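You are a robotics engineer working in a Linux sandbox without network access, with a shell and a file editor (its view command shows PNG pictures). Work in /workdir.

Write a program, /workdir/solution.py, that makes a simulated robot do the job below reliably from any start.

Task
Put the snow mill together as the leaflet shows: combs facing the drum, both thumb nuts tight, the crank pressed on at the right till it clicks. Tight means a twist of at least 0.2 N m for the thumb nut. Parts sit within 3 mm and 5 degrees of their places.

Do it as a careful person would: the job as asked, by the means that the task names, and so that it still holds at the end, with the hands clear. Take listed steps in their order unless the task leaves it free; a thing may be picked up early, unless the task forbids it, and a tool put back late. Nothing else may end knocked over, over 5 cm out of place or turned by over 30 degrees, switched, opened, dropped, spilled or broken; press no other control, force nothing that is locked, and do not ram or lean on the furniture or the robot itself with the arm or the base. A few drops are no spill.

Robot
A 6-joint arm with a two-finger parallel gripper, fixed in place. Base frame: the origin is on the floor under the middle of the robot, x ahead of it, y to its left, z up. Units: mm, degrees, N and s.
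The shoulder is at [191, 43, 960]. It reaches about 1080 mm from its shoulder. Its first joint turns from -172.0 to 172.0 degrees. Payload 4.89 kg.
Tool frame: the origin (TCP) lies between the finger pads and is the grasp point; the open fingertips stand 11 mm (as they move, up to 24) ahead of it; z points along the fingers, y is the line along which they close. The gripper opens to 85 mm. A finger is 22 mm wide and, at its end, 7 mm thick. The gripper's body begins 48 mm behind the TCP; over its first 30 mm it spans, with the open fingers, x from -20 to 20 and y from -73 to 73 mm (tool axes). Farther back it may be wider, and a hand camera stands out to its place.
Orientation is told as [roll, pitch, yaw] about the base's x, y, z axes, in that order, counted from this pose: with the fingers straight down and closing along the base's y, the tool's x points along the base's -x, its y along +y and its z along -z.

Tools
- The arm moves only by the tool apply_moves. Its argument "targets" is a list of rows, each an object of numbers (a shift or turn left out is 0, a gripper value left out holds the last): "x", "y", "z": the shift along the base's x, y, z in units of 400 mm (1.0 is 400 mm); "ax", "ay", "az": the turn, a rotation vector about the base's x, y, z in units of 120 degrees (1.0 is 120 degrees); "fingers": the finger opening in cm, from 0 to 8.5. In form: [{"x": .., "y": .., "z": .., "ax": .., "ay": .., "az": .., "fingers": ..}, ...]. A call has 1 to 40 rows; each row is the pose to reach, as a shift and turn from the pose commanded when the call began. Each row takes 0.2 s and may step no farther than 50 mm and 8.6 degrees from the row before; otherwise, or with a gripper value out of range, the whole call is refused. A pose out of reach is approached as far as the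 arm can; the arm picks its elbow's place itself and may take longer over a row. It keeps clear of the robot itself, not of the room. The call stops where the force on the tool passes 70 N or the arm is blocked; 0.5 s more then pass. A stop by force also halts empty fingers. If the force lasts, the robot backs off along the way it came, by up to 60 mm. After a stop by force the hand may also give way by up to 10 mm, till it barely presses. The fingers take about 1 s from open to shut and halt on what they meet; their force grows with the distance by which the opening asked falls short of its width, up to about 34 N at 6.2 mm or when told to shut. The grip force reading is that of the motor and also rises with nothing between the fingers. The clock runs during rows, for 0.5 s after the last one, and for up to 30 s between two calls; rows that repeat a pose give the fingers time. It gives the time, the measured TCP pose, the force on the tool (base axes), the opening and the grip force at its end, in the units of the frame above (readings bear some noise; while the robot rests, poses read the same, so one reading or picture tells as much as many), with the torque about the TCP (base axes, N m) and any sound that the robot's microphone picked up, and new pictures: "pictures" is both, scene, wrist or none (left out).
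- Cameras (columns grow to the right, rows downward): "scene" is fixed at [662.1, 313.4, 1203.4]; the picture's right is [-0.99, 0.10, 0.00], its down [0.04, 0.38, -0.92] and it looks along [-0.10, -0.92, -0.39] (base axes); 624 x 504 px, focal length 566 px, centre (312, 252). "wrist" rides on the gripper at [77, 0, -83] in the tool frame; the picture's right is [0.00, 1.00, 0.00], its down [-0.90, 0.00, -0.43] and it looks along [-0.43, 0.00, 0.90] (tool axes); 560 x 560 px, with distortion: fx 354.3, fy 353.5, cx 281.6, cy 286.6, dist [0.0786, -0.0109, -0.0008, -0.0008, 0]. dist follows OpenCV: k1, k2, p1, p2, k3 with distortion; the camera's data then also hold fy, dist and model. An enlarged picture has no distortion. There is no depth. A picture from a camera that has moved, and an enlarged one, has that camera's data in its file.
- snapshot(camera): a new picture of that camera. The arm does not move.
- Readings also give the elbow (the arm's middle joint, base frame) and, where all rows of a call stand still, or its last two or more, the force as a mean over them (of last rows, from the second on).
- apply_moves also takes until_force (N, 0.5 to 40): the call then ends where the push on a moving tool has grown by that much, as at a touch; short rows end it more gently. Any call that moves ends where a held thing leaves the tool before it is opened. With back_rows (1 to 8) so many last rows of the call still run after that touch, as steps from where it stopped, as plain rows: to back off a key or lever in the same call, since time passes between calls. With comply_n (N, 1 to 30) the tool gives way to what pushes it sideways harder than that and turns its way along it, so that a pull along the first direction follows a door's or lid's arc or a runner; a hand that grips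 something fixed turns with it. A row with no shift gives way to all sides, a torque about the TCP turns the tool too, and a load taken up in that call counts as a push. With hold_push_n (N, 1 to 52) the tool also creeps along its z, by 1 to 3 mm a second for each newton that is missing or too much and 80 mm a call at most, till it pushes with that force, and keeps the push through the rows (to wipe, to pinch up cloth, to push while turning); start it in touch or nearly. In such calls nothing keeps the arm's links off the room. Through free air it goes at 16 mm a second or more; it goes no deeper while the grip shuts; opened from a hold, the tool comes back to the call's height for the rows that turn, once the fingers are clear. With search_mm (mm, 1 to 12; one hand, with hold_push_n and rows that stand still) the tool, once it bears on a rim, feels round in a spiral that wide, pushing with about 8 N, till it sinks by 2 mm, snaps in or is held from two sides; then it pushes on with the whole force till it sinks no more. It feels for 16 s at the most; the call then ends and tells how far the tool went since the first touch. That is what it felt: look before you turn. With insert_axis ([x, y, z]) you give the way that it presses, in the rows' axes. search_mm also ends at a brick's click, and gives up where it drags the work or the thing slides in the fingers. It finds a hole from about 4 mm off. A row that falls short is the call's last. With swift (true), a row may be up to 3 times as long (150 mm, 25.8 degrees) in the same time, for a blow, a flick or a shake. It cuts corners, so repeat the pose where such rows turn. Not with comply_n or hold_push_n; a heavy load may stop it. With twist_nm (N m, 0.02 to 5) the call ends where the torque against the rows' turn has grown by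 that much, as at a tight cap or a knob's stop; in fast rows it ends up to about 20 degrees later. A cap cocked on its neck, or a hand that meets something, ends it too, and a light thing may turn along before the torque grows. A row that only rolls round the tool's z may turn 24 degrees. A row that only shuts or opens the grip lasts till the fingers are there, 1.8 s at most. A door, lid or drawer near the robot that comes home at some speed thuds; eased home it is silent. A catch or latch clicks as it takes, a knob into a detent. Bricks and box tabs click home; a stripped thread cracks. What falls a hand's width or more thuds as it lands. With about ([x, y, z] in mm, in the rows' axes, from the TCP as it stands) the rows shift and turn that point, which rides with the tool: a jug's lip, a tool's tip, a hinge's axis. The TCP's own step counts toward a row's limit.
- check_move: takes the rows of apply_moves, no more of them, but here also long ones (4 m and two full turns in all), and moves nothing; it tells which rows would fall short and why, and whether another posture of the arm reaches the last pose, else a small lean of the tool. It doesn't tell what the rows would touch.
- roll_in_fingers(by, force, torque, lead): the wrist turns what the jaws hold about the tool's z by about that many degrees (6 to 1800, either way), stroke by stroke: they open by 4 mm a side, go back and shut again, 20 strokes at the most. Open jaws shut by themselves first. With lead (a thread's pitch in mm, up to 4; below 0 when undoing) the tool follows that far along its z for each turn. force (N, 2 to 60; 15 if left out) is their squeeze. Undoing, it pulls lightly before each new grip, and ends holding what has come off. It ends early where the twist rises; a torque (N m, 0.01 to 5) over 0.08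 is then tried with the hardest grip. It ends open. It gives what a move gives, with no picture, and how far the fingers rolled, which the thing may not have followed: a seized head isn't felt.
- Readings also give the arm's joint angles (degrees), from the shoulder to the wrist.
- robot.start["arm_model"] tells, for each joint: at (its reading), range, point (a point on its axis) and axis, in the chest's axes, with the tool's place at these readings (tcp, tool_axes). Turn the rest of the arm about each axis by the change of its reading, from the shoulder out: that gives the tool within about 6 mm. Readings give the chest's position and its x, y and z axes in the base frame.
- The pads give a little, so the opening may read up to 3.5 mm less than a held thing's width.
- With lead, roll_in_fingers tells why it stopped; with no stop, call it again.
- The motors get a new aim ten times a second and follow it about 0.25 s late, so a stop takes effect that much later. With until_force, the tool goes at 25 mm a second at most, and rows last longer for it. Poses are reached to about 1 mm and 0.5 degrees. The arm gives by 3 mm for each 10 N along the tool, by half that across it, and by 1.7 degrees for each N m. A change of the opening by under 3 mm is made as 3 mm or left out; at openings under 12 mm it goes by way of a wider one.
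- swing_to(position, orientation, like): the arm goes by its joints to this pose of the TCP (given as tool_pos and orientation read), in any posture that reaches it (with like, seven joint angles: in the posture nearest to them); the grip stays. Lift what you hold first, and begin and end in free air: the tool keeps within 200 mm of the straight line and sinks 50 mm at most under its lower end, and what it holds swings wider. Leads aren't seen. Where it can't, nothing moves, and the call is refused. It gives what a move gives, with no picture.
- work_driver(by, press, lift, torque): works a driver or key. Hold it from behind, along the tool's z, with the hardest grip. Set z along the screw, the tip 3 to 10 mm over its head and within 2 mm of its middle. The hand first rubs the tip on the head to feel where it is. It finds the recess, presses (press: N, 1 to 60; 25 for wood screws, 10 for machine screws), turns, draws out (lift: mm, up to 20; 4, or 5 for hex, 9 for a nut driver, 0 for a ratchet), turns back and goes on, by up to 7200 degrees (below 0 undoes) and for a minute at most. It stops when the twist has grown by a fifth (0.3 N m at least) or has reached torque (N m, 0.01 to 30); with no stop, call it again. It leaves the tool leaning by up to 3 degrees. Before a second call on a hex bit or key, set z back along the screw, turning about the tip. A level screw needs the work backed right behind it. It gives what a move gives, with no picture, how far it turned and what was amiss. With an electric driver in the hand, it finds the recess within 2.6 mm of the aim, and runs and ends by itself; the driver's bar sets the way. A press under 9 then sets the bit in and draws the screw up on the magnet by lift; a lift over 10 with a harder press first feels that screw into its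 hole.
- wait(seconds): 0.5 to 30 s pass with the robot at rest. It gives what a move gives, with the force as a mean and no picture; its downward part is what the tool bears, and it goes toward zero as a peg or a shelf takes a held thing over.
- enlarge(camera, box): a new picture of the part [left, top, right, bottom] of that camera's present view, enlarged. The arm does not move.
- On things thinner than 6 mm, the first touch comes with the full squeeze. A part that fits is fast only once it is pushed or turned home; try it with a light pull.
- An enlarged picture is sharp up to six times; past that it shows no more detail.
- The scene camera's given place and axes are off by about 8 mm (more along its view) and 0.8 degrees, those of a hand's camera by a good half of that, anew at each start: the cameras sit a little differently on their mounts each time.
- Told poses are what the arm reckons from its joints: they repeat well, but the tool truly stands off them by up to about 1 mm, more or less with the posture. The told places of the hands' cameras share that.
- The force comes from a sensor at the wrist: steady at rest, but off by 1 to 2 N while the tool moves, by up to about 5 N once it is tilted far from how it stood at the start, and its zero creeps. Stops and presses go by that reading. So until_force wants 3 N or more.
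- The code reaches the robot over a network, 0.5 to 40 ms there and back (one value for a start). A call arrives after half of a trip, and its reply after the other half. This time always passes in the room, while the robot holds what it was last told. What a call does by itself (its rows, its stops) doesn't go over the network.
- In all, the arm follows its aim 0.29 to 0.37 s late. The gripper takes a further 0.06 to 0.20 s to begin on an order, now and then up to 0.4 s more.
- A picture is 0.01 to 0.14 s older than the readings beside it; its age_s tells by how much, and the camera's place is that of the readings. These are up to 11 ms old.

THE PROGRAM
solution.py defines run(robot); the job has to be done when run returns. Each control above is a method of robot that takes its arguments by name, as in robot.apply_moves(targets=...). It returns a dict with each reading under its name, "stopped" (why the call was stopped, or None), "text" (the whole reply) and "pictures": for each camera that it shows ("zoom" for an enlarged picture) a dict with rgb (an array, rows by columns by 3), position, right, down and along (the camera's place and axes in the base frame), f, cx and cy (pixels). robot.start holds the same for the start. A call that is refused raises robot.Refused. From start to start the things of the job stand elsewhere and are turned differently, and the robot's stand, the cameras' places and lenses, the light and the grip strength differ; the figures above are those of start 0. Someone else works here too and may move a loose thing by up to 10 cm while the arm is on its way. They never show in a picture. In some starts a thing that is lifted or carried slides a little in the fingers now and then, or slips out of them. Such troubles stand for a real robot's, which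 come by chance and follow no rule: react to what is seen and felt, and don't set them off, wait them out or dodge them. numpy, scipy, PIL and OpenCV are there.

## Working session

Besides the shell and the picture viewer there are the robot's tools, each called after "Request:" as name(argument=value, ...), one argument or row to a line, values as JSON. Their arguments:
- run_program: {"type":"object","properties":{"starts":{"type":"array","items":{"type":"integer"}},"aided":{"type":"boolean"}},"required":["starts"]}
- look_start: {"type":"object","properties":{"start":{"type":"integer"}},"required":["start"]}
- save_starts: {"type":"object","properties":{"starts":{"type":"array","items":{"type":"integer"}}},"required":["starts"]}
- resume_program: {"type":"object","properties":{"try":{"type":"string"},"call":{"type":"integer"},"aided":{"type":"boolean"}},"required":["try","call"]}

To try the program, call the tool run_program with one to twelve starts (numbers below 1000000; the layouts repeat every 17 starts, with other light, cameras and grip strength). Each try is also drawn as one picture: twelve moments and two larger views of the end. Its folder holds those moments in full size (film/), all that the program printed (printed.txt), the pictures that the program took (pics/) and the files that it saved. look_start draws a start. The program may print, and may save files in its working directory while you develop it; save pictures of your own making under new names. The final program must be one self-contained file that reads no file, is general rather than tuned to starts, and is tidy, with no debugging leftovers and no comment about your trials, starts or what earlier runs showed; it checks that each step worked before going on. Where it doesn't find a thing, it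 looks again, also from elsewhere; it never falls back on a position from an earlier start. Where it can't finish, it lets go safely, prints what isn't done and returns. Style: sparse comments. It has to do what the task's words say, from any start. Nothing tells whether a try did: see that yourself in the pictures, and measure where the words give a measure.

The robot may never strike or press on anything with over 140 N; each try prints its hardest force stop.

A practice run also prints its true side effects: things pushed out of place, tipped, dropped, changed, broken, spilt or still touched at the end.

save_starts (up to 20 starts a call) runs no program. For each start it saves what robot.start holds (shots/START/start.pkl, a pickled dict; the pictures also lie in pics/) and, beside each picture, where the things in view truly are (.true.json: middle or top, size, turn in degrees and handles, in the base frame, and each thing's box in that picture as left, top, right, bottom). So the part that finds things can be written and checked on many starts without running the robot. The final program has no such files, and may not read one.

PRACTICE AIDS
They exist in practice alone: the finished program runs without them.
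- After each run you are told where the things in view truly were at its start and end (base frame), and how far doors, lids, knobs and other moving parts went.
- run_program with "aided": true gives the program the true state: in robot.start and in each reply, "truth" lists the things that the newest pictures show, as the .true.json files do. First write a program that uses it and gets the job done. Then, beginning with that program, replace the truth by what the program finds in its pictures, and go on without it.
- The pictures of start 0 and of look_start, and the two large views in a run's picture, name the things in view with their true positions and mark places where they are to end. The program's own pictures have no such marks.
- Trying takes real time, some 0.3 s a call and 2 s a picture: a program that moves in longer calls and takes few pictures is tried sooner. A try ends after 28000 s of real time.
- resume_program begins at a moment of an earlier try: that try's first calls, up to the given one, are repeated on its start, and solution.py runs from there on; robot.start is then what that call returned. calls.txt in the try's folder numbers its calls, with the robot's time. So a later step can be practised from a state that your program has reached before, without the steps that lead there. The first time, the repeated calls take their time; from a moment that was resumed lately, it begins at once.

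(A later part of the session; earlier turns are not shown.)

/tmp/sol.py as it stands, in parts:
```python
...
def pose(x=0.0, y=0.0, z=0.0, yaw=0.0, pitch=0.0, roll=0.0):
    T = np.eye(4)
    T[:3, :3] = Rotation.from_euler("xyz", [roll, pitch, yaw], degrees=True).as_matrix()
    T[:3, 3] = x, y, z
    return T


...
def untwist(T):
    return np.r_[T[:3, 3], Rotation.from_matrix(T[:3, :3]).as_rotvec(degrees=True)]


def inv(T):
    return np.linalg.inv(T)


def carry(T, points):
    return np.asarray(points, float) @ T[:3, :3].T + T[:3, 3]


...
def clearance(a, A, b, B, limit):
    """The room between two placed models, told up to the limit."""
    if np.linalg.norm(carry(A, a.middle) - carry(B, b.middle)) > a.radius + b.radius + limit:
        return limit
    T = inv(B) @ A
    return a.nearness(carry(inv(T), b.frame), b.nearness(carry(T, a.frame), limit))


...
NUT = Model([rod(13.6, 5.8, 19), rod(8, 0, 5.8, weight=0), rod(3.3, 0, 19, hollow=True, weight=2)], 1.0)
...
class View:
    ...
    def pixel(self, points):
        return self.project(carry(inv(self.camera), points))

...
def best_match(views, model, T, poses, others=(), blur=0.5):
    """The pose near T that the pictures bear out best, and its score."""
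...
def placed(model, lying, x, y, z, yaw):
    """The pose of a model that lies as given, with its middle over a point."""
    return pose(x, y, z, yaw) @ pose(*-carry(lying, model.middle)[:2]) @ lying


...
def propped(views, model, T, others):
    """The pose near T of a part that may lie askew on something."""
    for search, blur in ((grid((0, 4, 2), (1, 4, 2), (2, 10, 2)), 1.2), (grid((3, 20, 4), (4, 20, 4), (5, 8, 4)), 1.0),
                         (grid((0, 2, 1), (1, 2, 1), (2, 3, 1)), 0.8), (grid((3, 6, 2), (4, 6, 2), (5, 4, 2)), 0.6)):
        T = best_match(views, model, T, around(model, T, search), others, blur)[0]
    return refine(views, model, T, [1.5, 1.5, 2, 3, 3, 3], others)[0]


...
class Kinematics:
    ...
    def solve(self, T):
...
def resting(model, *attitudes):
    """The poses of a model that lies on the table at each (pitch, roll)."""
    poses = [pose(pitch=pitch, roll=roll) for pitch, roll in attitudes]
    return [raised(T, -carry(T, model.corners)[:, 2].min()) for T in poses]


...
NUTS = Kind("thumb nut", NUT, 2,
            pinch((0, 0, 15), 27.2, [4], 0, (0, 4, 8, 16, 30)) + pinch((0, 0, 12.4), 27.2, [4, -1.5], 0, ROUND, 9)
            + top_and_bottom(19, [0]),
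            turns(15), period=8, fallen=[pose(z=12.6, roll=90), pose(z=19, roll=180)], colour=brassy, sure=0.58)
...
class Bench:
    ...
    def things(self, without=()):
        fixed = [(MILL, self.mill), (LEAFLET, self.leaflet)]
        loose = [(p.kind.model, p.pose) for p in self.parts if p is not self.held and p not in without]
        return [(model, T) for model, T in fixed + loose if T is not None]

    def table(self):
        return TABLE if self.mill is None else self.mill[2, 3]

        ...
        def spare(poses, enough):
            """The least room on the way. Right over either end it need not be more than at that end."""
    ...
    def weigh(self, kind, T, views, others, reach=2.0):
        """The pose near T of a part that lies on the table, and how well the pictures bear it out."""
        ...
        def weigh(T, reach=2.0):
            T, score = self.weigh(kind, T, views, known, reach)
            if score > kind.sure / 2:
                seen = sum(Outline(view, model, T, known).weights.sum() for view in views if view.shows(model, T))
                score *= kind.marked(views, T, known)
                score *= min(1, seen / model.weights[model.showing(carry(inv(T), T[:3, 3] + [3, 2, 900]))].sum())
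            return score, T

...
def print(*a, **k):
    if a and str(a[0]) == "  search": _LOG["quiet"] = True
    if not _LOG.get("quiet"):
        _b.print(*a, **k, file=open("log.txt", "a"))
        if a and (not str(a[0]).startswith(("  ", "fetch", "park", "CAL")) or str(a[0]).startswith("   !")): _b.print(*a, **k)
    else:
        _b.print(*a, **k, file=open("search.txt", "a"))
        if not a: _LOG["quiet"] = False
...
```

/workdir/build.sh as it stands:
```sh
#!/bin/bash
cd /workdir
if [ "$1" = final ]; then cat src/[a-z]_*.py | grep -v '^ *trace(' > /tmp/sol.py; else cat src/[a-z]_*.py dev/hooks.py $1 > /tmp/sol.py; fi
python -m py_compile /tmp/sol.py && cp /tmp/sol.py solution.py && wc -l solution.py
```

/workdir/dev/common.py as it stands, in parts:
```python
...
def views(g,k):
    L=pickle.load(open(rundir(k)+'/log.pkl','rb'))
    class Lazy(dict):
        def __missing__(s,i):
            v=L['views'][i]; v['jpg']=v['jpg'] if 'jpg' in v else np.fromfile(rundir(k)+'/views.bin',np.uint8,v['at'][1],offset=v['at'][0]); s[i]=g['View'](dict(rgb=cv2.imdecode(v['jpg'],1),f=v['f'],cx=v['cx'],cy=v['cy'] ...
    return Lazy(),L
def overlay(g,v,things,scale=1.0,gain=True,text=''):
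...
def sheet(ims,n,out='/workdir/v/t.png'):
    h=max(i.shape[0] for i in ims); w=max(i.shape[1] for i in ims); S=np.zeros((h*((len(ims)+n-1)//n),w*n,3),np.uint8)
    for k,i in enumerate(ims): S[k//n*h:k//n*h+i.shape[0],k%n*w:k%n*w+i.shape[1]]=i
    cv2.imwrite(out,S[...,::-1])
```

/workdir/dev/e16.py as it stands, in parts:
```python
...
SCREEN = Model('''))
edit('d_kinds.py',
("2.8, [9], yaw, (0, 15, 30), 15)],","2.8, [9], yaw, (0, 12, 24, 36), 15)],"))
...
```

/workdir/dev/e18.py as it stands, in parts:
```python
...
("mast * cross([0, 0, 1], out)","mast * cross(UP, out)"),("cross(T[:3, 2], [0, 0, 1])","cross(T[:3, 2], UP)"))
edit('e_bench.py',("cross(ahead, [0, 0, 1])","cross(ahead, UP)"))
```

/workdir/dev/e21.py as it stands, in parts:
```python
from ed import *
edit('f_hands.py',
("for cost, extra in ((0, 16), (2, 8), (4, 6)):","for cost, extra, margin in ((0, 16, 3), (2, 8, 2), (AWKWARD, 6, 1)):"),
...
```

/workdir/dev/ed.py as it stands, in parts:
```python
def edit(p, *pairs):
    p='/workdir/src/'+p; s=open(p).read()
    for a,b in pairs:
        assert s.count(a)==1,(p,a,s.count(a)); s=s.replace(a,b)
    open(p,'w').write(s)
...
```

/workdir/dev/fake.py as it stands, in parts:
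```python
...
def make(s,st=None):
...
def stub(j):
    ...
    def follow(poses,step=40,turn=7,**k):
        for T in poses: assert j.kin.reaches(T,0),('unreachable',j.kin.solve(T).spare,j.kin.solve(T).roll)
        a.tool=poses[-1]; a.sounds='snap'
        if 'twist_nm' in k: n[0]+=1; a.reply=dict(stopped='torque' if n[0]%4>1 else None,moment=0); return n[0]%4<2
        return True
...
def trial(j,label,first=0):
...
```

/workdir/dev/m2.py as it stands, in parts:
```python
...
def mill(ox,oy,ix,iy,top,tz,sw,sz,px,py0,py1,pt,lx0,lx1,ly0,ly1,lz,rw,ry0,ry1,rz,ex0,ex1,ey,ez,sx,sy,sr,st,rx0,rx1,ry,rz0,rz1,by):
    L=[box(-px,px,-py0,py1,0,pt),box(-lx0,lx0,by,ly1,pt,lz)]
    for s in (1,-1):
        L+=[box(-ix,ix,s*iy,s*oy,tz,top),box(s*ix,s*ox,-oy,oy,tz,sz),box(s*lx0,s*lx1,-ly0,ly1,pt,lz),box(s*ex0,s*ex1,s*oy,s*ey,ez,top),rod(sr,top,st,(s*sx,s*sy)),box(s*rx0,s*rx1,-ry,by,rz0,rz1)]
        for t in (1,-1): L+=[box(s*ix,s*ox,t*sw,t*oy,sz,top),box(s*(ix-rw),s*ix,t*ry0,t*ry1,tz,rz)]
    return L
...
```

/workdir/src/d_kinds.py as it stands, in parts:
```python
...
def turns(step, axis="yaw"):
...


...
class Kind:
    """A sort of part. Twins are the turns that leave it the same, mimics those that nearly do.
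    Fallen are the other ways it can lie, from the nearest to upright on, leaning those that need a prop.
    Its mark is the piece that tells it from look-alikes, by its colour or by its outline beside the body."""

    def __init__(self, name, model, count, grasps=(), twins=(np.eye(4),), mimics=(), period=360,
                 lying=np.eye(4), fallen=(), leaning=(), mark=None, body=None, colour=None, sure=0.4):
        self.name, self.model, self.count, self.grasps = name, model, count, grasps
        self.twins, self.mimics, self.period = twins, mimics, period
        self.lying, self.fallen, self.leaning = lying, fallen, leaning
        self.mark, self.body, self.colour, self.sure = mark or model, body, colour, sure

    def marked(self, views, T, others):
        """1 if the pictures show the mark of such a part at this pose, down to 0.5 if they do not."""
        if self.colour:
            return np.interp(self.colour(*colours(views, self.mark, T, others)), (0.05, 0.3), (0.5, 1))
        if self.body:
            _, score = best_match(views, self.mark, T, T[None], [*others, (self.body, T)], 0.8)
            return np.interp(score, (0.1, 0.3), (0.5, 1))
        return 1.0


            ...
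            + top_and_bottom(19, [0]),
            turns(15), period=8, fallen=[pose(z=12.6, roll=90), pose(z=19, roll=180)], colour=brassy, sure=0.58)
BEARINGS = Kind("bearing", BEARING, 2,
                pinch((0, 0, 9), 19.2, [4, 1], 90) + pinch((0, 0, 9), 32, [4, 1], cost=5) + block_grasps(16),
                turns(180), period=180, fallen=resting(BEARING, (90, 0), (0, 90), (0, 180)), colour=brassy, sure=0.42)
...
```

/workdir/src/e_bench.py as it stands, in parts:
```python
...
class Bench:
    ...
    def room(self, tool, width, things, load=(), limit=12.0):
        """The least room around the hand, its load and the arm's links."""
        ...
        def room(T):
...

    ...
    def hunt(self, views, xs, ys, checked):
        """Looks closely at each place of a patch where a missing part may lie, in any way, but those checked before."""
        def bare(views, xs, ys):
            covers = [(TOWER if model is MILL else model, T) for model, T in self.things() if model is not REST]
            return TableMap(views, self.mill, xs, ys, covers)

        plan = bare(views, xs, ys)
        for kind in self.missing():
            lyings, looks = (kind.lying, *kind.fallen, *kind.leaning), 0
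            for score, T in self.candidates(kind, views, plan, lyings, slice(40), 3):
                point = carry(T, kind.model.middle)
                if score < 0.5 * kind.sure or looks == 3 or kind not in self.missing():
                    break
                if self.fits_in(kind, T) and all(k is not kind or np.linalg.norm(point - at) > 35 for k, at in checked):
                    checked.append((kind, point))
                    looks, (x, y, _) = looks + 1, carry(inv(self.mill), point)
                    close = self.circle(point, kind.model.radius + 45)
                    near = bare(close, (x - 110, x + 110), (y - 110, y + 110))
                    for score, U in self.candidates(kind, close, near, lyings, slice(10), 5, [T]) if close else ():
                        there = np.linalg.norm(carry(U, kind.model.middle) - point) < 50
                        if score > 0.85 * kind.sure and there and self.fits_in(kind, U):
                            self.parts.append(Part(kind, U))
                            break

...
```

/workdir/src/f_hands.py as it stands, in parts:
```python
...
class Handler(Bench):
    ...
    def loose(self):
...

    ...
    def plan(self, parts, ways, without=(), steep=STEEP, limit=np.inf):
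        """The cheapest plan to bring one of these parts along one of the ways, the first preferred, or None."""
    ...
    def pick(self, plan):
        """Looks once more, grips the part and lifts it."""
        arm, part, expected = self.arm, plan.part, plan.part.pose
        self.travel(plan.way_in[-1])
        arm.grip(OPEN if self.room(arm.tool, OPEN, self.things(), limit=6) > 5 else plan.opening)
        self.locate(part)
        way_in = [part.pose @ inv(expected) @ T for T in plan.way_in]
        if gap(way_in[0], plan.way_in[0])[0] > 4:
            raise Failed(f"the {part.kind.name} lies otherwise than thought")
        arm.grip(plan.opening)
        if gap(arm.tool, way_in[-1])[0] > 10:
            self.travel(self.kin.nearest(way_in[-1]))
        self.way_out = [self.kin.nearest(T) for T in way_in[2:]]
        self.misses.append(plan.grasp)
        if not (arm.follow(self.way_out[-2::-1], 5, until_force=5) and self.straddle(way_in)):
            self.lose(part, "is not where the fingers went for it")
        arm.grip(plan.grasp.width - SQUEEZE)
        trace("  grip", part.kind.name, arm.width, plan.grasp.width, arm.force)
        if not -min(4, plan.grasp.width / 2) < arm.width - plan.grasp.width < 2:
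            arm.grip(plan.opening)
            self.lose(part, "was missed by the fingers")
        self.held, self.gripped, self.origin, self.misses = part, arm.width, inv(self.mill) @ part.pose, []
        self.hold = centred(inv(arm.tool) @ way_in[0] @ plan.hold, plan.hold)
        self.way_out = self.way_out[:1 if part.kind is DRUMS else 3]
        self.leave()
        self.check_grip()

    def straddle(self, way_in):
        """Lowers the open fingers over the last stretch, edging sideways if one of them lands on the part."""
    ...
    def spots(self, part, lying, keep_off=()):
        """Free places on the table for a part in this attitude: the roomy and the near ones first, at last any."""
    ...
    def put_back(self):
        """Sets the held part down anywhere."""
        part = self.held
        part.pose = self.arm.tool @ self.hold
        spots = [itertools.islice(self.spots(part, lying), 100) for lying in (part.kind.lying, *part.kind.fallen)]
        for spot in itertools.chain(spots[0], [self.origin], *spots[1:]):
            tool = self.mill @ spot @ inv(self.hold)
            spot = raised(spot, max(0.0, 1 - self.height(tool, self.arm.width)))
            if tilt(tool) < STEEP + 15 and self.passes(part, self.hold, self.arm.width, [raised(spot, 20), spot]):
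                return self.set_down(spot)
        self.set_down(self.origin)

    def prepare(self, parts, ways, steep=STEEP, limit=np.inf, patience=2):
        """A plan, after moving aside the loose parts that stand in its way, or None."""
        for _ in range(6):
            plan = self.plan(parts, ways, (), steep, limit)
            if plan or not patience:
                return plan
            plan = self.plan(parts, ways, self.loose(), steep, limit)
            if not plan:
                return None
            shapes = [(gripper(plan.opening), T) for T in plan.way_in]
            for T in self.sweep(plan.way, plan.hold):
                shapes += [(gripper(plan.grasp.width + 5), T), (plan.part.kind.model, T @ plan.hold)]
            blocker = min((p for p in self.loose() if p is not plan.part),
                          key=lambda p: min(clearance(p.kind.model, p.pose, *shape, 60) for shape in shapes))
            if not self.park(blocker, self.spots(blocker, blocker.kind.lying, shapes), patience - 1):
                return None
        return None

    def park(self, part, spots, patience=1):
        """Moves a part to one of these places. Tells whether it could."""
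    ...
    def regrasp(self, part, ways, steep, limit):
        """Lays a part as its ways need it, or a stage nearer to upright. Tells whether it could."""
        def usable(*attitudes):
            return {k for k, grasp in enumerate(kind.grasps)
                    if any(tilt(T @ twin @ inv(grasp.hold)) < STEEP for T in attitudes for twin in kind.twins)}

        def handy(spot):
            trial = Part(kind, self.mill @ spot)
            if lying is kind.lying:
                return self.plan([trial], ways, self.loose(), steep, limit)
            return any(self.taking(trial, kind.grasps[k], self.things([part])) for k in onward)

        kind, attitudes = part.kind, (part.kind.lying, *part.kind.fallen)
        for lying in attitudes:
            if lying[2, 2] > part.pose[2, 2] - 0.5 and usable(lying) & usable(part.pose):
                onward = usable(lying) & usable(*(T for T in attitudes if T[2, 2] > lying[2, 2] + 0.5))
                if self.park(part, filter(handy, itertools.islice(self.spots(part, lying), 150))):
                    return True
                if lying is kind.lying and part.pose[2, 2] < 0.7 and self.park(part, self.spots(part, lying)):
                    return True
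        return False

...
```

View /workdir/runs/034_start101/film.png

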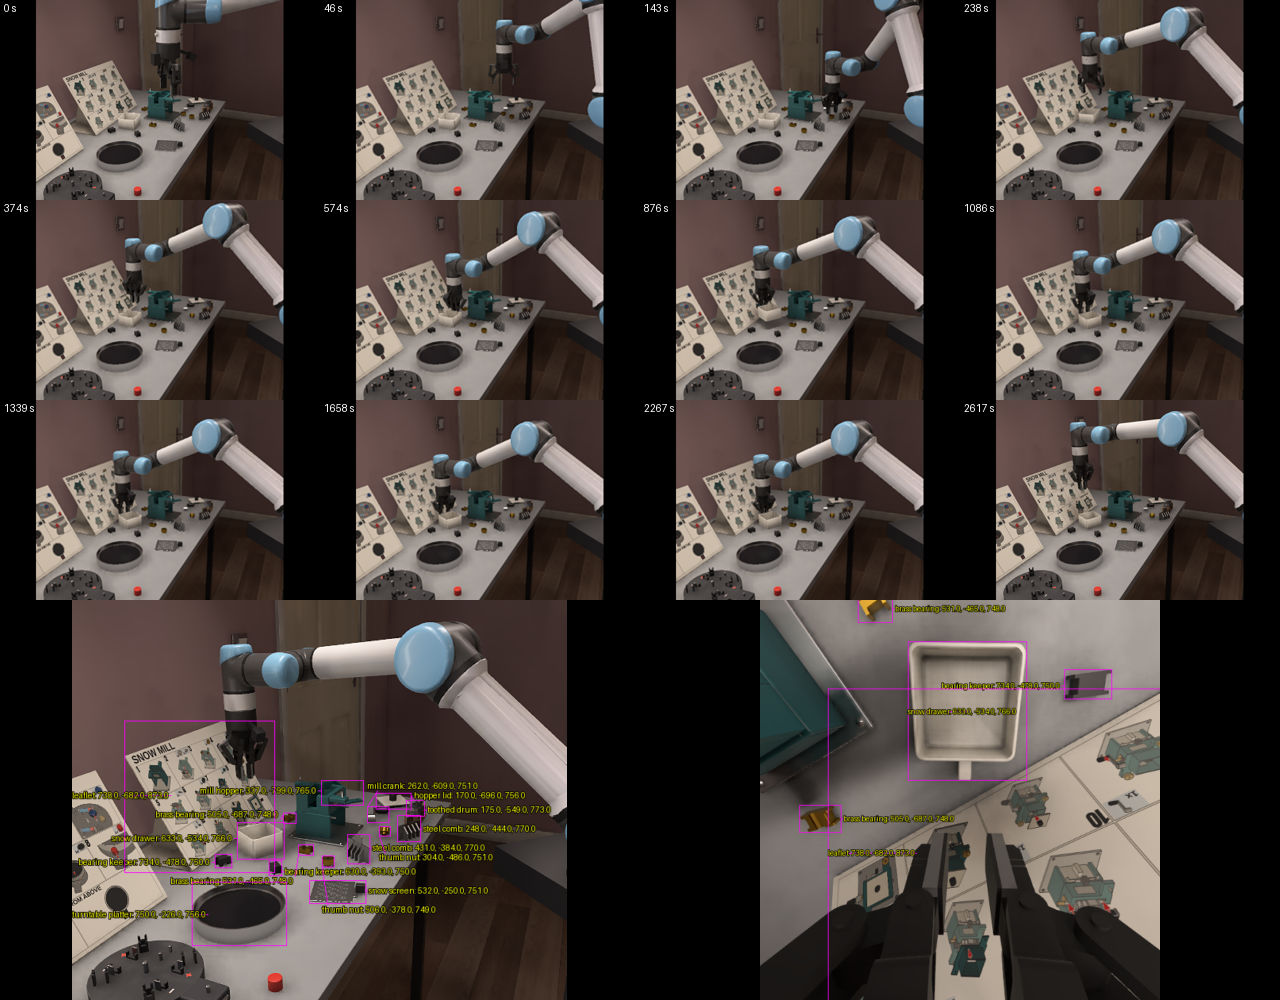

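```bash
cd /workdir/dev && grep -n "review" ../runs/034_start101/log.txt | head -12; head -20 ../runs/034_start101/search.txt; sed -n 130,146p ../runs/034_start101/calls.txt; cat > t1.py <<'E'
from fake import *
V,L=views(g,'034_start101')
st=L['states'][0]
for n,T,z in st['parts']: print(n,untwist(inv(st['mill'])@T).round())
print('leaflet',untwist(inv(st['mill'])@st['leaflet']).round())
ims=[]
for i in (19,20,21,22,26,27):
    v=V[i]; s=500/max(v.rgb.shape[:2])
    ims.append(overlay(g,v,[],s,text=str(i)))
sheet(ims,3)
E
./py t1.py
```

```text
13:  review drum rest 0.7 [-0.63 -0.68  0.09 -0.   -0.   -0.1 ]
14:  review crank 0.58 [ 0.05 -0.42 -0.26  0.01 -0.01  0.34]
15:  review comb 0.69 [-0.63  0.1  -0.08 -0.01  0.    0.35]
16:  review comb 0.54 [ 0.28  0.4   0.28  0.01 -0.    0.33]
22:  review thumb nut 0.88 [-0.41 -1.07  0.03 -0.01  0.    4.3 ]
23:  review bearing 0.66 [-0.25 -0.8   0.11 -0.   -0.    0.01]
24:  review keeper 0.62 [-0.83 -0.3   0.05  0.   -0.    0.17]
25:  review keeper 0.59 [-0.37  0.9   0.15  0.    0.    0.05]
67:  review thumb nut 0.86 [-0.43 -0.54 -0.02 -0.    0.    1.83]
68:  review bearing 0.61 [ 0.06 -0.45 -0.41 -0.   -0.   -0.01]
69:  review bearing 0.53 [-1.15 -0.   -0.19 -0.   -0.   -0.21]
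70:  review keeper 0.62 [-0.28  0.11 -0.19  0.   -0.   -0.02]
  search hopper 6 [[0.81 0.4  0.34 0.33 0.29]
 [1.   1.   1.   1.   1.  ]]

  search lid 6 [[0.93 0.4  0.38 0.33 0.31]
 [1.   1.   1.   1.   1.  ]]

  search drawer 6 [[0.87 0.87 0.86 0.41 0.41]
 [1.   1.   1.   1.   1.  ]]

  search screen 6 [[0.86 0.86 0.44 0.39 0.38]
 [1.   1.   1.   1.   1.  ]]

  search drum rest 6 [[0.57 0.31 0.29 0.28 0.28]
 [1.   1.   1.   1.   1.  ]]

  search drum 6 [[0.4  0.4  0.21 0.15 0.15]
 [1.   1.   1.   1.   1.  ]]

  search crank 6 [[0.59 0.27 0.27 0.25 0.24]
 [1.   1.   1.   1.   1.  ]]
130 180.3 s check_move
131 185.3 s apply_moves
132 186.3 s wait
133 186.3 s enlarge
134 201.1 s check_move
135 205.3 s apply_moves
136 206.3 s apply_moves
137 207.3 s wait
138 207.3 s enlarge
139 209.2 s apply_moves
140 212.2 s apply_moves
141 213.4 s apply_moves
142 215.0 s apply_moves
143 216.8 s apply_moves
144 216.9 s check_move
145 218.5 s apply_moves
146 219.5 s wait
hopper [237.  79.   1.  -0.  -0.  45.]
lid [ 282. -113.    0.    0.   -0.   38.]
drawer [-176.   89.    0.    0.   -0.   99.]
screen [-293. -161.   -0.   -0.   -0.   17.]
drum rest [ 166. -214.    1.    0.   -0.    2.]
drum [ 166. -214.   34.    0.   -0.    2.]
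crank [115. -91.  11.  -2.  -1. -71.]
comb [-117. -152.    0.   -0.   -0.   59.]
comb [  53. -229.    0.   -0.   -0.  150.]
thumb nut [  27. -167.    0.   -0.   -0.    0.]
thumb nut [  50. -113.    0.   -0.    0.    2.]
bearing [-137.  -20.    0.   -0.   -0.   -1.]
bearing [ 40. 118.   0.  -0.   0.  76.]
keeper [-271.  133.   -0.    0.   -0.   66.]
keeper [-258.   -0.    0.    0.   -0.  141.]
leaflet [-120.  187.   -1.    0.   -0.    2.]
```

View /workdir/v/t.png

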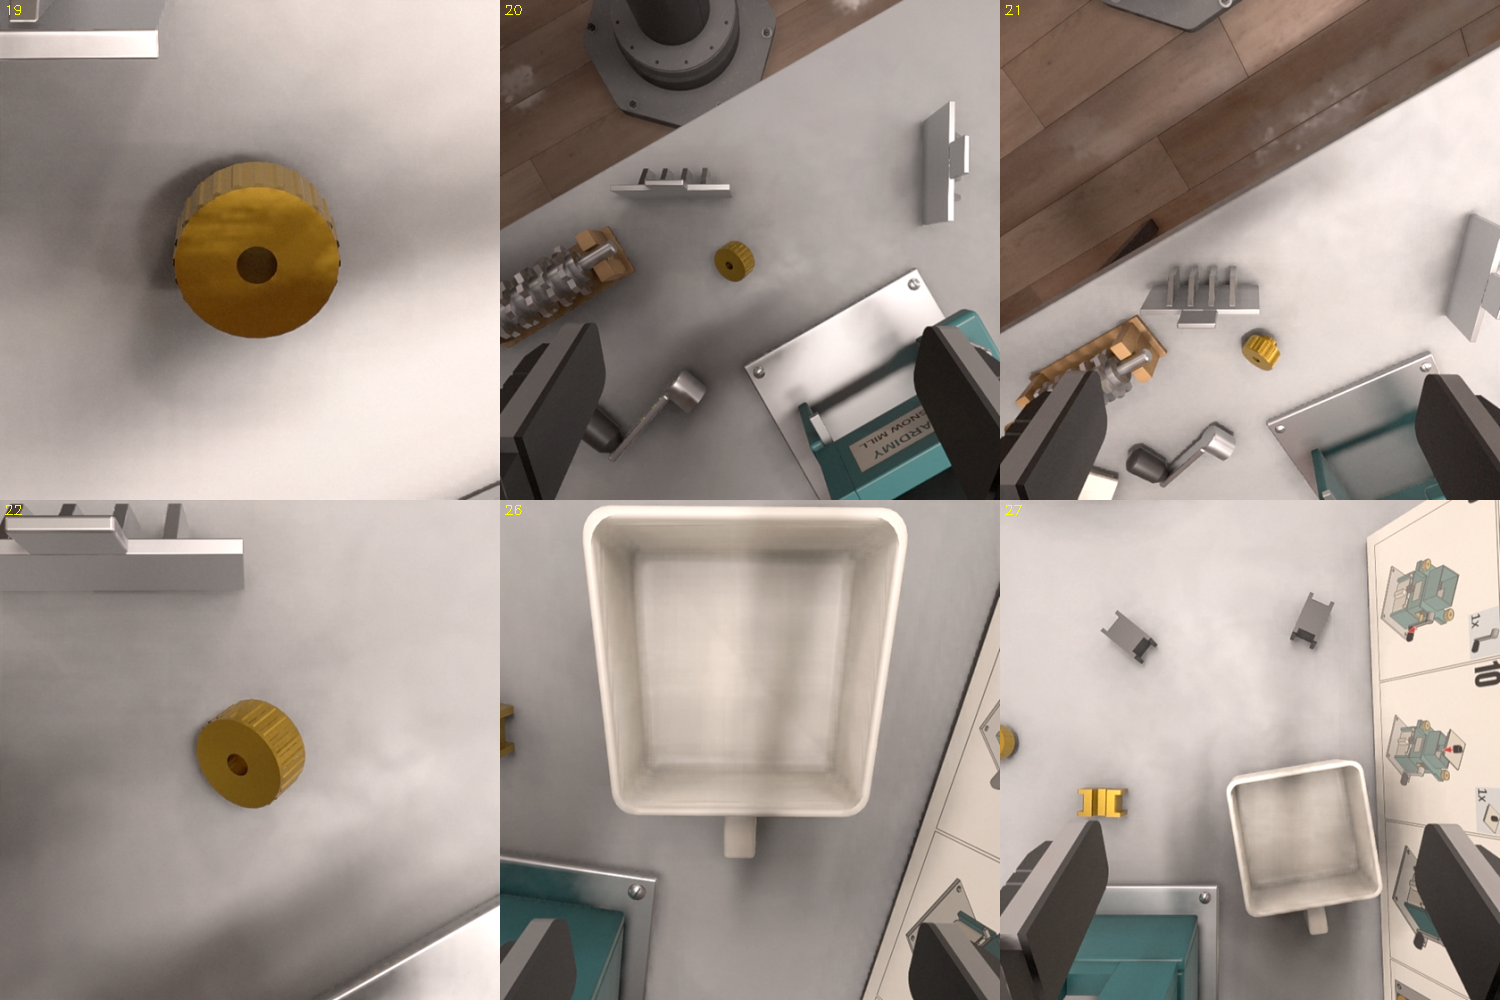

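```bash
cd /workdir/dev && grep -A1 "search thumb nut" ../runs/034_start101/search.txt | head -20; cat > t1.py <<'E'
from fake import *
V,L=views(g,'034_start101')
st=L['states'][0]
for i in range(24,29):
    j=make(101,st); T=V[i].tool; p=j.kin.solve(T); print(i,untwist(inv(st['mill'])@T).round(),round(p.swing),round(p.roll),p.spare.round(),V[i].width)
F=[f for f in L['fits'] if f[1]=='NUT' and any(i in (22,23,24,25) for i,_ in f[0])]
for f in sorted(F,key=lambda f:-f[4])[:6]: print([i for i,_ in f[0]],untwist(inv(st['mill'])@f[3]).round(1),round(f[3][2,2],2),f[4])
E
./py t1.py
```

```text
  search thumb nut 6 [[0.93 0.91 0.4  0.39 0.35]
 [1.   1.   1.   1.   1.  ]]
--
  search thumb nut 2 [[ 0.71  0.71  0.71  0.71  0.66]
 [-1.   -1.   -1.   -1.   -1.  ]]
--
  search thumb nut 4 [[ 0.52  0.52  0.52  0.52  0.52]
 [-1.   -1.   -1.   -1.   -1.  ]]
24 [  26. -184.  132.  -90.  156.   -0.] -77 -2 [383. 259. 272.] 85.1
25 [  26. -149.  131.   69.  166.    1.] -76 105 [352. 290. 313.] 85.1
26 [-120.   98.  118.  -14.  179.   -0.] -56 70 [134. 508. 763.] 85.1
27 [-144.   91.  210.   -0. -154.   -0.] -62 72 [114. 528. 684.] 84.7
28 [-232.   37.  204.  -23.  178.   -1.] -48 72 [161. 481. 808.] 84.7
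[22, 23, 24, 25] [  40.7 -164.5   12.8  159.4   54.7    6.9] -0.98 0.5002546119666788
[22, 23, 24, 25] [  40.7 -164.6   12.8  158.6   56.9    7.1] -0.98 0.45668849278143886
[22, 23, 24, 25] [  41.1 -164.8   14.   162.5   48.8    1.5] -0.98 0.44691327625303234
[22, 23, 24, 25] [  41.1 -165.    14.   162.6   48.7    1.5] -0.98 0.42162285263052557
[22, 23, 24, 25] [  40.4 -163.8   18.9 -173.2  -49.    -0. ] -1.0 0.3973156052609255
[22, 23, 24, 25] [  40.7 -164.7   19.3   49.5  173.    -0. ] -1.0 0.38844909767203395
```

```bash
cd /workdir && cat > solution.py <<'E'
def run(robot):
    print(robot.start["text"][:900])
    for z in (-10, -10, 20, 20):
        r = robot.apply_moves(targets=[{"z": z/400*k/3} for k in (1, 2, 3)], pictures="both" if z == -10 else "none")
        print(z, r["tool_pos"], r["orientation"], r["force"], r["stopped"], r["joint angles"])
E
```

```text
(no output)
```

Request:
resume_program(
  try="034_start101",
  call=140,
)

```text
start 101: the program ran to its end; ended at 217 s after 4 calls; force stops 0; side effects: none; picture: runs/035_start101/film.png
truly, at the start (base frame, mm): snow screen middle [532.0, -250.0, 751.0], turned -118.0 degrees; snow drawer middle [630.0, -522.0, 766.0], turned -36.0 degrees; brass bearing middle [505.0, -687.0, 748.0], turned 121.0 degrees; bearing keeper middle [630.0, -393.0, 750.0], turned -174.0 degrees; steel comb middle [431.0, -384.0, 770.0], turned -75.0 degrees; brass bearing middle [531.0, -465.0, 748.0], turned -136.0 degrees; bearing keeper middle [734.0, -478.0, 750.0], turned 111.0 degrees; steel comb middle [248.0, -444.0, 770.0], turned 16.0 degrees; toothed drum middle [175.0, -549.0, 773.0], turned 137.0 degrees; mill hopper middle [337.0, -799.0, 765.0], turned 90.0 degrees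; hopper lid middle [170.0, -696.0, 756.0], turned -97.0 degrees; thumb nut middle [312.0, -476.0, 749.0], turned -47.0 degrees; thumb nut middle [334.0, -531.0, 749.0], turned 15.0 degrees; mill crank middle [262.0, -609.0, 751.0], turned -116.0 degrees; speed knob middle [742.0, 0.0, 750.0], turned 45.0 degrees; turntable platter middle [750.0, -226.0, 756.0], turned 45.0 degrees
truly, at the end (base frame, mm): snow screen middle [532.0, -250.0, 751.0], turned -118.0 degrees; snow drawer middle [615.0, -587.0, 766.0], turned -35.0 degrees; brass bearing middle [505.0, -687.0, 748.0], turned 121.0 degrees; bearing keeper middle [630.0, -393.0, 750.0], turned -174.0 degrees; steel comb middle [431.0, -384.0, 770.0], turned -75.0 degrees; brass bearing middle [531.0, -465.0, 748.0], turned -136.0 degrees; bearing keeper middle [734.0, -478.0, 750.0], turned 111.0 degrees; steel comb middle [248.0, -444.0, 770.0], turned 16.0 degrees; toothed drum middle [175.0, -549.0, 773.0], turned 137.0 degrees; mill hopper middle [337.0, -799.0, 765.0], turned 90.0 degrees; hopper lid middle [170.0, -696.0, 756.0], turned -97.0 degrees; thumb nut middle [304.0, -486.0, 751.0], turned -51.0 degrees; thumb nut middle [506.0, -378.0, 749.0], turned 35.0 degrees; mill crank middle [262.0, -609.0, 751.0], turned -116.0 degrees; leaflet middle [738.0, -682.0, 873.0], turned -133.0 degrees; turntable platter middle [750.0, -226.0, 756.0], turned 45.0 degrees
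truly, parts that move: light switch rocker turns from -7 (shut) to 7 (open) degrees: 7 at the start, 7 to 7 on the way, 7 at the end
time_s: 212.2
tool_pos: [603.1, -560.4, 815.8]
orientation: [-0.1, -0.2, -125.8]
force: [-0.4, 0.2, 1.3]
moment: [0.0, -0.03, 0.01]
width: 28.3
grip_force: 0.0
joint angles: [-55.7, 49.1, 0.0, 68.3, 117.4, 90.2, 70.1]
elbow: [247.1, -261.0, 1237.9]
joints allow a turn about the tool's z of: [100.0, -240.0]
chest position: [-0.1, -0.1, 960.0]
chest axes: [[1.0, 0.0, 0.0], [0.0, 1.0, 0.0], [0.0, 0.0, 1.0]]
stopped in row 12: the force on the tool changed by as much as was asked; the commanded pose now lies on the row's line, as far along as the tool got
-10 [603.4, -560.8, 814.9] [-0.3, -0.2, -125.8] [-1.8, 2.4, 19.1] None [-55.7, 49.4, 0.0, 67.9, 117.0, 90.3, 70.2]
-10 [602.3, -560.0, 814.3] [-0.4, -0.2, -125.9] [-5.3, 7.4, 36.4] None [-55.7, 49.4, 0.0, 67.9, 117.0, 90.4, 70.2]
20 [603.2, -560.1, 815.9] [0.1, -0.1, -125.8] [-0.5, 0.0, 1.5] None [-55.7, 49.0, 0.0, 68.6, 117.7, 90.1, 70.1]
20 [603.2, -559.9, 836.1] [0.2, -0.1, -125.8] [0.0, 0.5, -0.4] None [-55.8, 47.6, 0.0, 68.0, 115.8, 90.0, 70.1]
```

```bash
cd /workdir/dev && cat > t1.py <<'E'
from fake import *
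V,L=views(g,'034_start101')
st=L['states'][0]; j=make(101,st); j.parts=[p for p in j.parts if p.kind is not NUTS]
vs=[V[i] for i in (22,23,24,25)]; kn=j.things(); x,y,_=carry(j.mill,[40.5,-164,0]); res=[]
for th in (15,25,35,46):
    for yaw in range(0,360,30):
        T=placed(NUT,resting(NUT,(0,th))[0],x,y,j.table(),yaw)
        T,s=j.weigh(NUTS,T,vs,kn,4); res.append((s,th,yaw,T))
res.sort(key=lambda r:-r[0])
for s,th,yaw,T in res[:5]:
    U=propped(vs,NUT,T,kn); print(round(s,2),th,yaw,'->',round(best_match(vs,NUT,U,U[None],kn)[1],2),round(np.degrees(np.arccos(U[2,2])),1),carry(U,NUT.middle)-[0,0,j.table()],carry(U,NUT.corners)[:,2].min()-j.table())
U=propped(vs,NUT,res[0][3],kn)
ims=[]
for v in vs:
    s=4*220/v.f*1.5; im=overlay(g,v,[(NUT,U)],s); a,b=np.clip(v.pixel(carry(U,NUT.middle))*s-150,0,None).astype(int); ims.append(im[b:b+300,a:a+300])
sheet(ims,4)
E
./py t1.py
```

```text
0.76 46 330 -> 0.76 45.3 [ 304.43 -486.21   11.53] -0.8629900698952042
0.56 46 300 -> 0.76 45.3 [ 304.43 -486.21   11.54] -0.8503206912760106
0.54 35 330 -> 0.76 45.3 [ 304.42 -486.22   11.51] -0.8512665740610146
0.47 35 300 -> 0.76 45.2 [ 304.43 -486.22   11.52] -0.8639272285223569
0.43 15 210 -> 0.45 10.9 [ 305.9  -490.83    0.06] -10.774771271775307
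```

View /workdir/v/t.png

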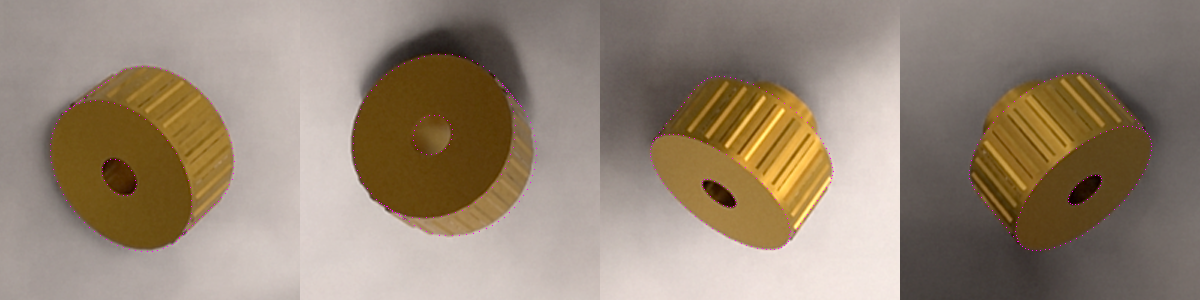

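```bash
cd /workdir/dev && cp -r ../src /tmp/src_1100 && cat > t1.py <<'E'
from ed import *
edit('d_kinds.py',
('''    Fallen are the other ways it can lie, from the nearest to upright on, leaning those that need a prop.
''','''    Fallen are the other ways it can lie flat, from the nearest to upright on, leaning those that are askew.
'''),
('''        self.lying, self.fallen, self.leaning = lying, fallen, leaning
''','''        self.lying, self.attitudes, self.leaning = lying, (lying, *fallen), leaning
'''),
('''            turns(15), period=8, fallen=[pose(z=12.6, roll=90), pose(z=19, roll=180)], colour=brassy, sure=0.58)
''','''            turns(15), period=8, fallen=[pose(z=12.6, roll=90), pose(z=19, roll=180)],
            leaning=[pose(z=4.9, roll=45.3)], colour=brassy, sure=0.58)
'''))
edit('e_bench.py',('(kind.lying, *kind.fallen, *kind.leaning), 0','(*kind.attitudes, *kind.leaning), 0'))
edit('f_hands.py',
('''        if not (arm.follow(self.way_out[-2::-1], 5, until_force=5) and self.straddle(way_in)):
''','''        if not (arm.follow(self.way_out[-2::-1], 5, until_force=5) and self.straddle(way_in)):
            self.way_out = [T for T in self.way_out if T[2, 3] > arm.tool[2, 3]]
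'''),
('''for lying in (part.kind.lying, *part.kind.fallen)]''','''for lying in part.kind.attitudes]'''),
('''            blocker = min((p for p in self.loose() if p is not plan.part),
                          key=lambda p: min(clearance(p.kind.model, p.pose, *shape, 60) for shape in shapes))
            if not self.park(blocker, self.spots(blocker, blocker.kind.lying, shapes), patience - 1):
                return None
''','''            room = {p: min(clearance(p.kind.model, p.pose, *shape, 60) for shape in shapes)
                    for p in self.loose() if p is not plan.part}
            blockers = [p for rank, p in enumerate(sorted(room, key=room.get)) if not rank or room[p] < 5]
            if not any(self.park(p, self.spots(p, lying, shapes), patience - 1)
                       for p in blockers for lying in p.kind.attitudes):
                return None
'''),
('''                return self.plan([trial], ways, self.loose(), steep, limit)
''','''                return self.plan([trial], ways, [part] if hemmed_in else self.loose(), steep, limit)
'''),
('''        kind, attitudes = part.kind, (part.kind.lying, *part.kind.fallen)
        for lying in attitudes:
''','''        kind, hemmed_in = part.kind, self.plan([part], ways, self.loose(), steep, limit)
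        for lying in kind.attitudes:
'''),
('''usable(*(T for T in attitudes if T[2, 2] > lying[2, 2] + 0.5))''','''usable(*(T for T in kind.attitudes if T[2, 2] > lying[2, 2] + 0.5))'''))
E
./py t1.py; grep -n "fallen" ../src/*.py | cut -c1-150; grep -ln "\.fallen" *.py; sed -n 60,100p fake.py; cat fallen.py synth.py
```

```text
../src/d_kinds.py:34:    """Grasps that move a fallen bearing or keeper, or turn it over."""
../src/d_kinds.py:45:                 lying=np.eye(4), fallen=(), leaning=(), mark=None, body=None, colour=None, sure=0.4):
../src/d_kinds.py:48:        self.lying, self.attitudes, self.leaning = lying, (lying, *fallen), leaning
../src/d_kinds.py:90:             mimics=turns(180)[1:], fallen=resting(COMB, (0, 90), (0, -110.6), (0, -90)),
../src/d_kinds.py:95:            turns(15), period=8, fallen=[pose(z=12.6, roll=90), pose(z=19, roll=180)],
../src/d_kinds.py:99:                turns(180), period=180, fallen=resting(BEARING, (90, 0), (0, 90), (0, 180)), colour=brassy, sure=0.42)
../src/d_kinds.py:102:               turns(180), period=180, fallen=resting(KEEPER, (90, 0), (0, 90), (0, 180)), colour=dark, sure=0.38)
../src/e_bench.py:362:    def survey(self, fallen=False):
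../src/e_bench.py:370:            if not fallen:
../src/e_bench.py:372:            if fallen or slant:
../src/g_job.py:99:        """A part that was lost over the mill may have fallen into its place."""
e10.py
fallen.py
near.py
t1.py
t12.py
t20.py
    with contextlib.redirect_stdout(out):
        try:
            for name,step,*args in list(j.steps())[first:]: j.started=None; step(*args)
        except Exception as e: ok=False; print('FAIL',name,repr(e),[f.name for f in traceback.extract_tb(e.__traceback__)][1:])
    ls=[l for l in out.getvalue().splitlines() if l[0]!=' ' or ('span' in l and '1' not in l[:9])]
    print(label,round(time.time()-t),'s;','; '.join(l[:200] if 'FAIL' in l else l.split('[')[0].replace('fetch ','')[:22] for l in ls if not(l.startswith('fetch') and float(l.split()[-3])<4)),flush=True)
    return ok
if __name__=='__main__':
    for s in map(int,sys.argv[1:]): trial(stub(make(s)),s)
# planner test: a part of some kind has fallen at random places and attitudes
from fake import *
def one(s,seed,names):
    rng=np.random.default_rng(seed); L=pickle.load(open(rundir(f'start{s}')+'/log.pkl','rb')) if 0 else None
    st=ALL[s]; idx={'bearing':(2,3),'comb':(4,5),'keeper':(7,8),'thumb nut':(10,11),'drum':(6,),'crank':(12,),'lid':(13,),'hopper':(9,),'screen':(1,),'drawer':(0,)}
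    name=names[rng.integers(len(names))]; k=idx[name][-1]
    j=stub(make(s,st[k])); part=[p for p in j.loose() if p.kind.name==name][0]; kind=part.kind
    while True:
        a=rng.integers(len(kind.fallen)); xy=carry(inv(j.mill),part.pose[:3,3])[:2]*rng.uniform(.5,1)+rng.normal(0,30,2)
        T=j.mill@pose(*xy,0,rng.uniform(0,360))@kind.fallen[a]
        if all(clearance(kind.model,T,*t,5)>1 for t in j.things([part])) and xy[1]>-250: break
    part.pose=T; steps=list(j.steps()); j.steps=lambda:steps[:k+1]
    return trial(j,f'{s}/{seed} {name} att{a} {xy.round()}',k)
ALL={}
for r in sorted(glob.glob('/workdir/runs/02[35]_*')):
    st=pickle.load(open(r+'/log.pkl','rb'))['states']
    if len(st)>=14 and len(st[0]['parts'])==15: ALL[int(r.split('start')[1])]=st
if __name__=='__main__':
    for seed in range(int(sys.argv[1]),int(sys.argv[2])): one(sorted(ALL)[seed%len(ALL)],seed,sys.argv[3].split(','))
# planner test on made-up layouts: synth.py A B | synth.py s seed...
from fake import *
J=[make(s) for s in range(17)]
POOL={k:[inv(j.mill)@p.pose for j in J for p in j.parts if p.kind is k] for k in KINDS}
POOL[BEARINGS]=POOL[KEEPERS]=POOL[BEARINGS]+POOL[KEEPERS]
def synth(seed):
    rng=np.random.default_rng(seed)
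    while True:
        s=int(rng.integers(17)); j=make(s); j.parts=[]; o=J[rng.integers(17)]; j.leaflet=j.mill@inv(o.mill)@o.leaflet
        for k in (RESTS,CRANKS,HOPPERS,LIDS,DRAWERS,SCREENS,COMBS,COMBS,NUTS,NUTS,BEARINGS,BEARINGS,KEEPERS,KEEPERS):
            for _ in range(300):
                T=POOL[k][rng.integers(len(POOL[k]))]; x,y=carry(T,k.model.middle)[:2]+rng.uniform(-25,25,2)*[1,0.3 if k is RESTS else 1]
                yaw=heading(T)+rng.uniform(-6,6) if k in (RESTS,CRANKS) else rng.uniform(0,360)
                if k is RESTS: yaw=wrap(2*yaw)/2
                T=j.mill@placed(k.model,k.lying,x,y,0,yaw)
                if (clearance(k.model,T,MILL,j.mill,5)>0.5 and clearance(k.model,T,LEAFLET,j.leaflet,20)>17 and carry(inv(j.leaflet),T[:3,3])[1]<0 and y>-245
                    and all(clearance(k.model,T,p.kind.model,p.pose,16)>15 for p in j.parts)): break
            else: break
            j.parts.append(Part(k,T))
            if k is RESTS: j.parts.append(Part(DRUMS,T@pose(z=33)))
        else:
            j.ground=cv2.convexHull(np.float32([carry(inv(j.mill),p.pose[:3,3])[:2] for p in j.parts])); return j,s
if __name__=='__main__':
    for seed in (map(int,sys.argv[2:]) if sys.argv[1]=='s' else range(int(sys.argv[1]),int(sys.argv[2]))):
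        j,s=synth(seed); trial(stub(j),f'{seed}/{s}')
```

```bash
cd /workdir/dev && sed -i 's/kind\.fallen/kind.attitudes[1:]/g' fallen.py near.py && cat > t1.py <<'E'
from fake import *
V,L=views(g,'034_start101')
st=L['states'][0]
for name,att in (('tilted',pose(z=4.9,roll=45.3)),('upside down',pose(z=19,roll=180)),('side',pose(z=12.6,roll=90))):
  for yaw in (0,100,200):
    j=stub(make(101,st)); nuts=[p for p in j.parts if p.kind is NUTS]
    nuts[0].pose=j.mill@placed(NUT,att,40.5,-164,0,yaw); nuts[1].pose=j.mill@pose(-180,-100)
    steps=list(j.steps()); j.steps=lambda:steps[:2]
    trial(j,name)
E
./py t1.py; (./py fake.py 0 1 2 3 4 5 6 7 8 & ./py fake.py 9 10 11 12 13 14 15 16; wait) | cut -c1-230
```

```text
tilted 6 s; park thumb nut 
tilted 6 s; park thumb nut 
tilted 8 s; park thumb nut 
upside down 8 s; park thumb nut 
upside down 8 s; park thumb nut 
upside down 7 s; park thumb nut 
side 8 s; park comb ; park thumb nut 
side 6 s; park thumb nut 
side 7 s; park thumb nut 
0 35 s; park comb ; park thumb nut ; park bearing ; thumb nut 5.0 8 35.2;   span 30 -50 5.499907
9 40 s; park thumb nut ; bearing 8.1 24 35.2; park keeper ;   span 70 -20 5.499999
1 43 s; park comb ; park thumb nut 
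10 55 s; park drawer ; park thumb nut ; park comb ; park thumb nut 
2 23 s; park thumb nut ; park thumb nut ; park crank 
11 16 s; park thumb nut ; park comb 
3 10 s; 
4 14 s; park thumb nut ; keeper 4.2 6 27.2; hopper 8.1 18 85.0;   span 40 -30 5.499997
12 23 s; park thumb nut ; park comb ; park keeper ;   span 40 -50 5.499991
13 13 s; park thumb nut 
14 14 s; park comb ; park thumb nut ; keeper 6.0 18 35.2
5 61 s; park thumb nut ; park comb ; park bearing ; park thumb nut 
6 12 s; park comb 
15 47 s; park thumb nut ; park thumb nut ; park keeper 
7 18 s; park thumb nut ; park comb ; park thumb nut ; hopper 4.0 6 85.0
8 13 s; park bearing 
16 39 s; park thumb nut ; park thumb nut ; park bearing 
```

```bash
cd /workdir && ./build.sh dev/drop.py
```

```text
2110 solution.py
```

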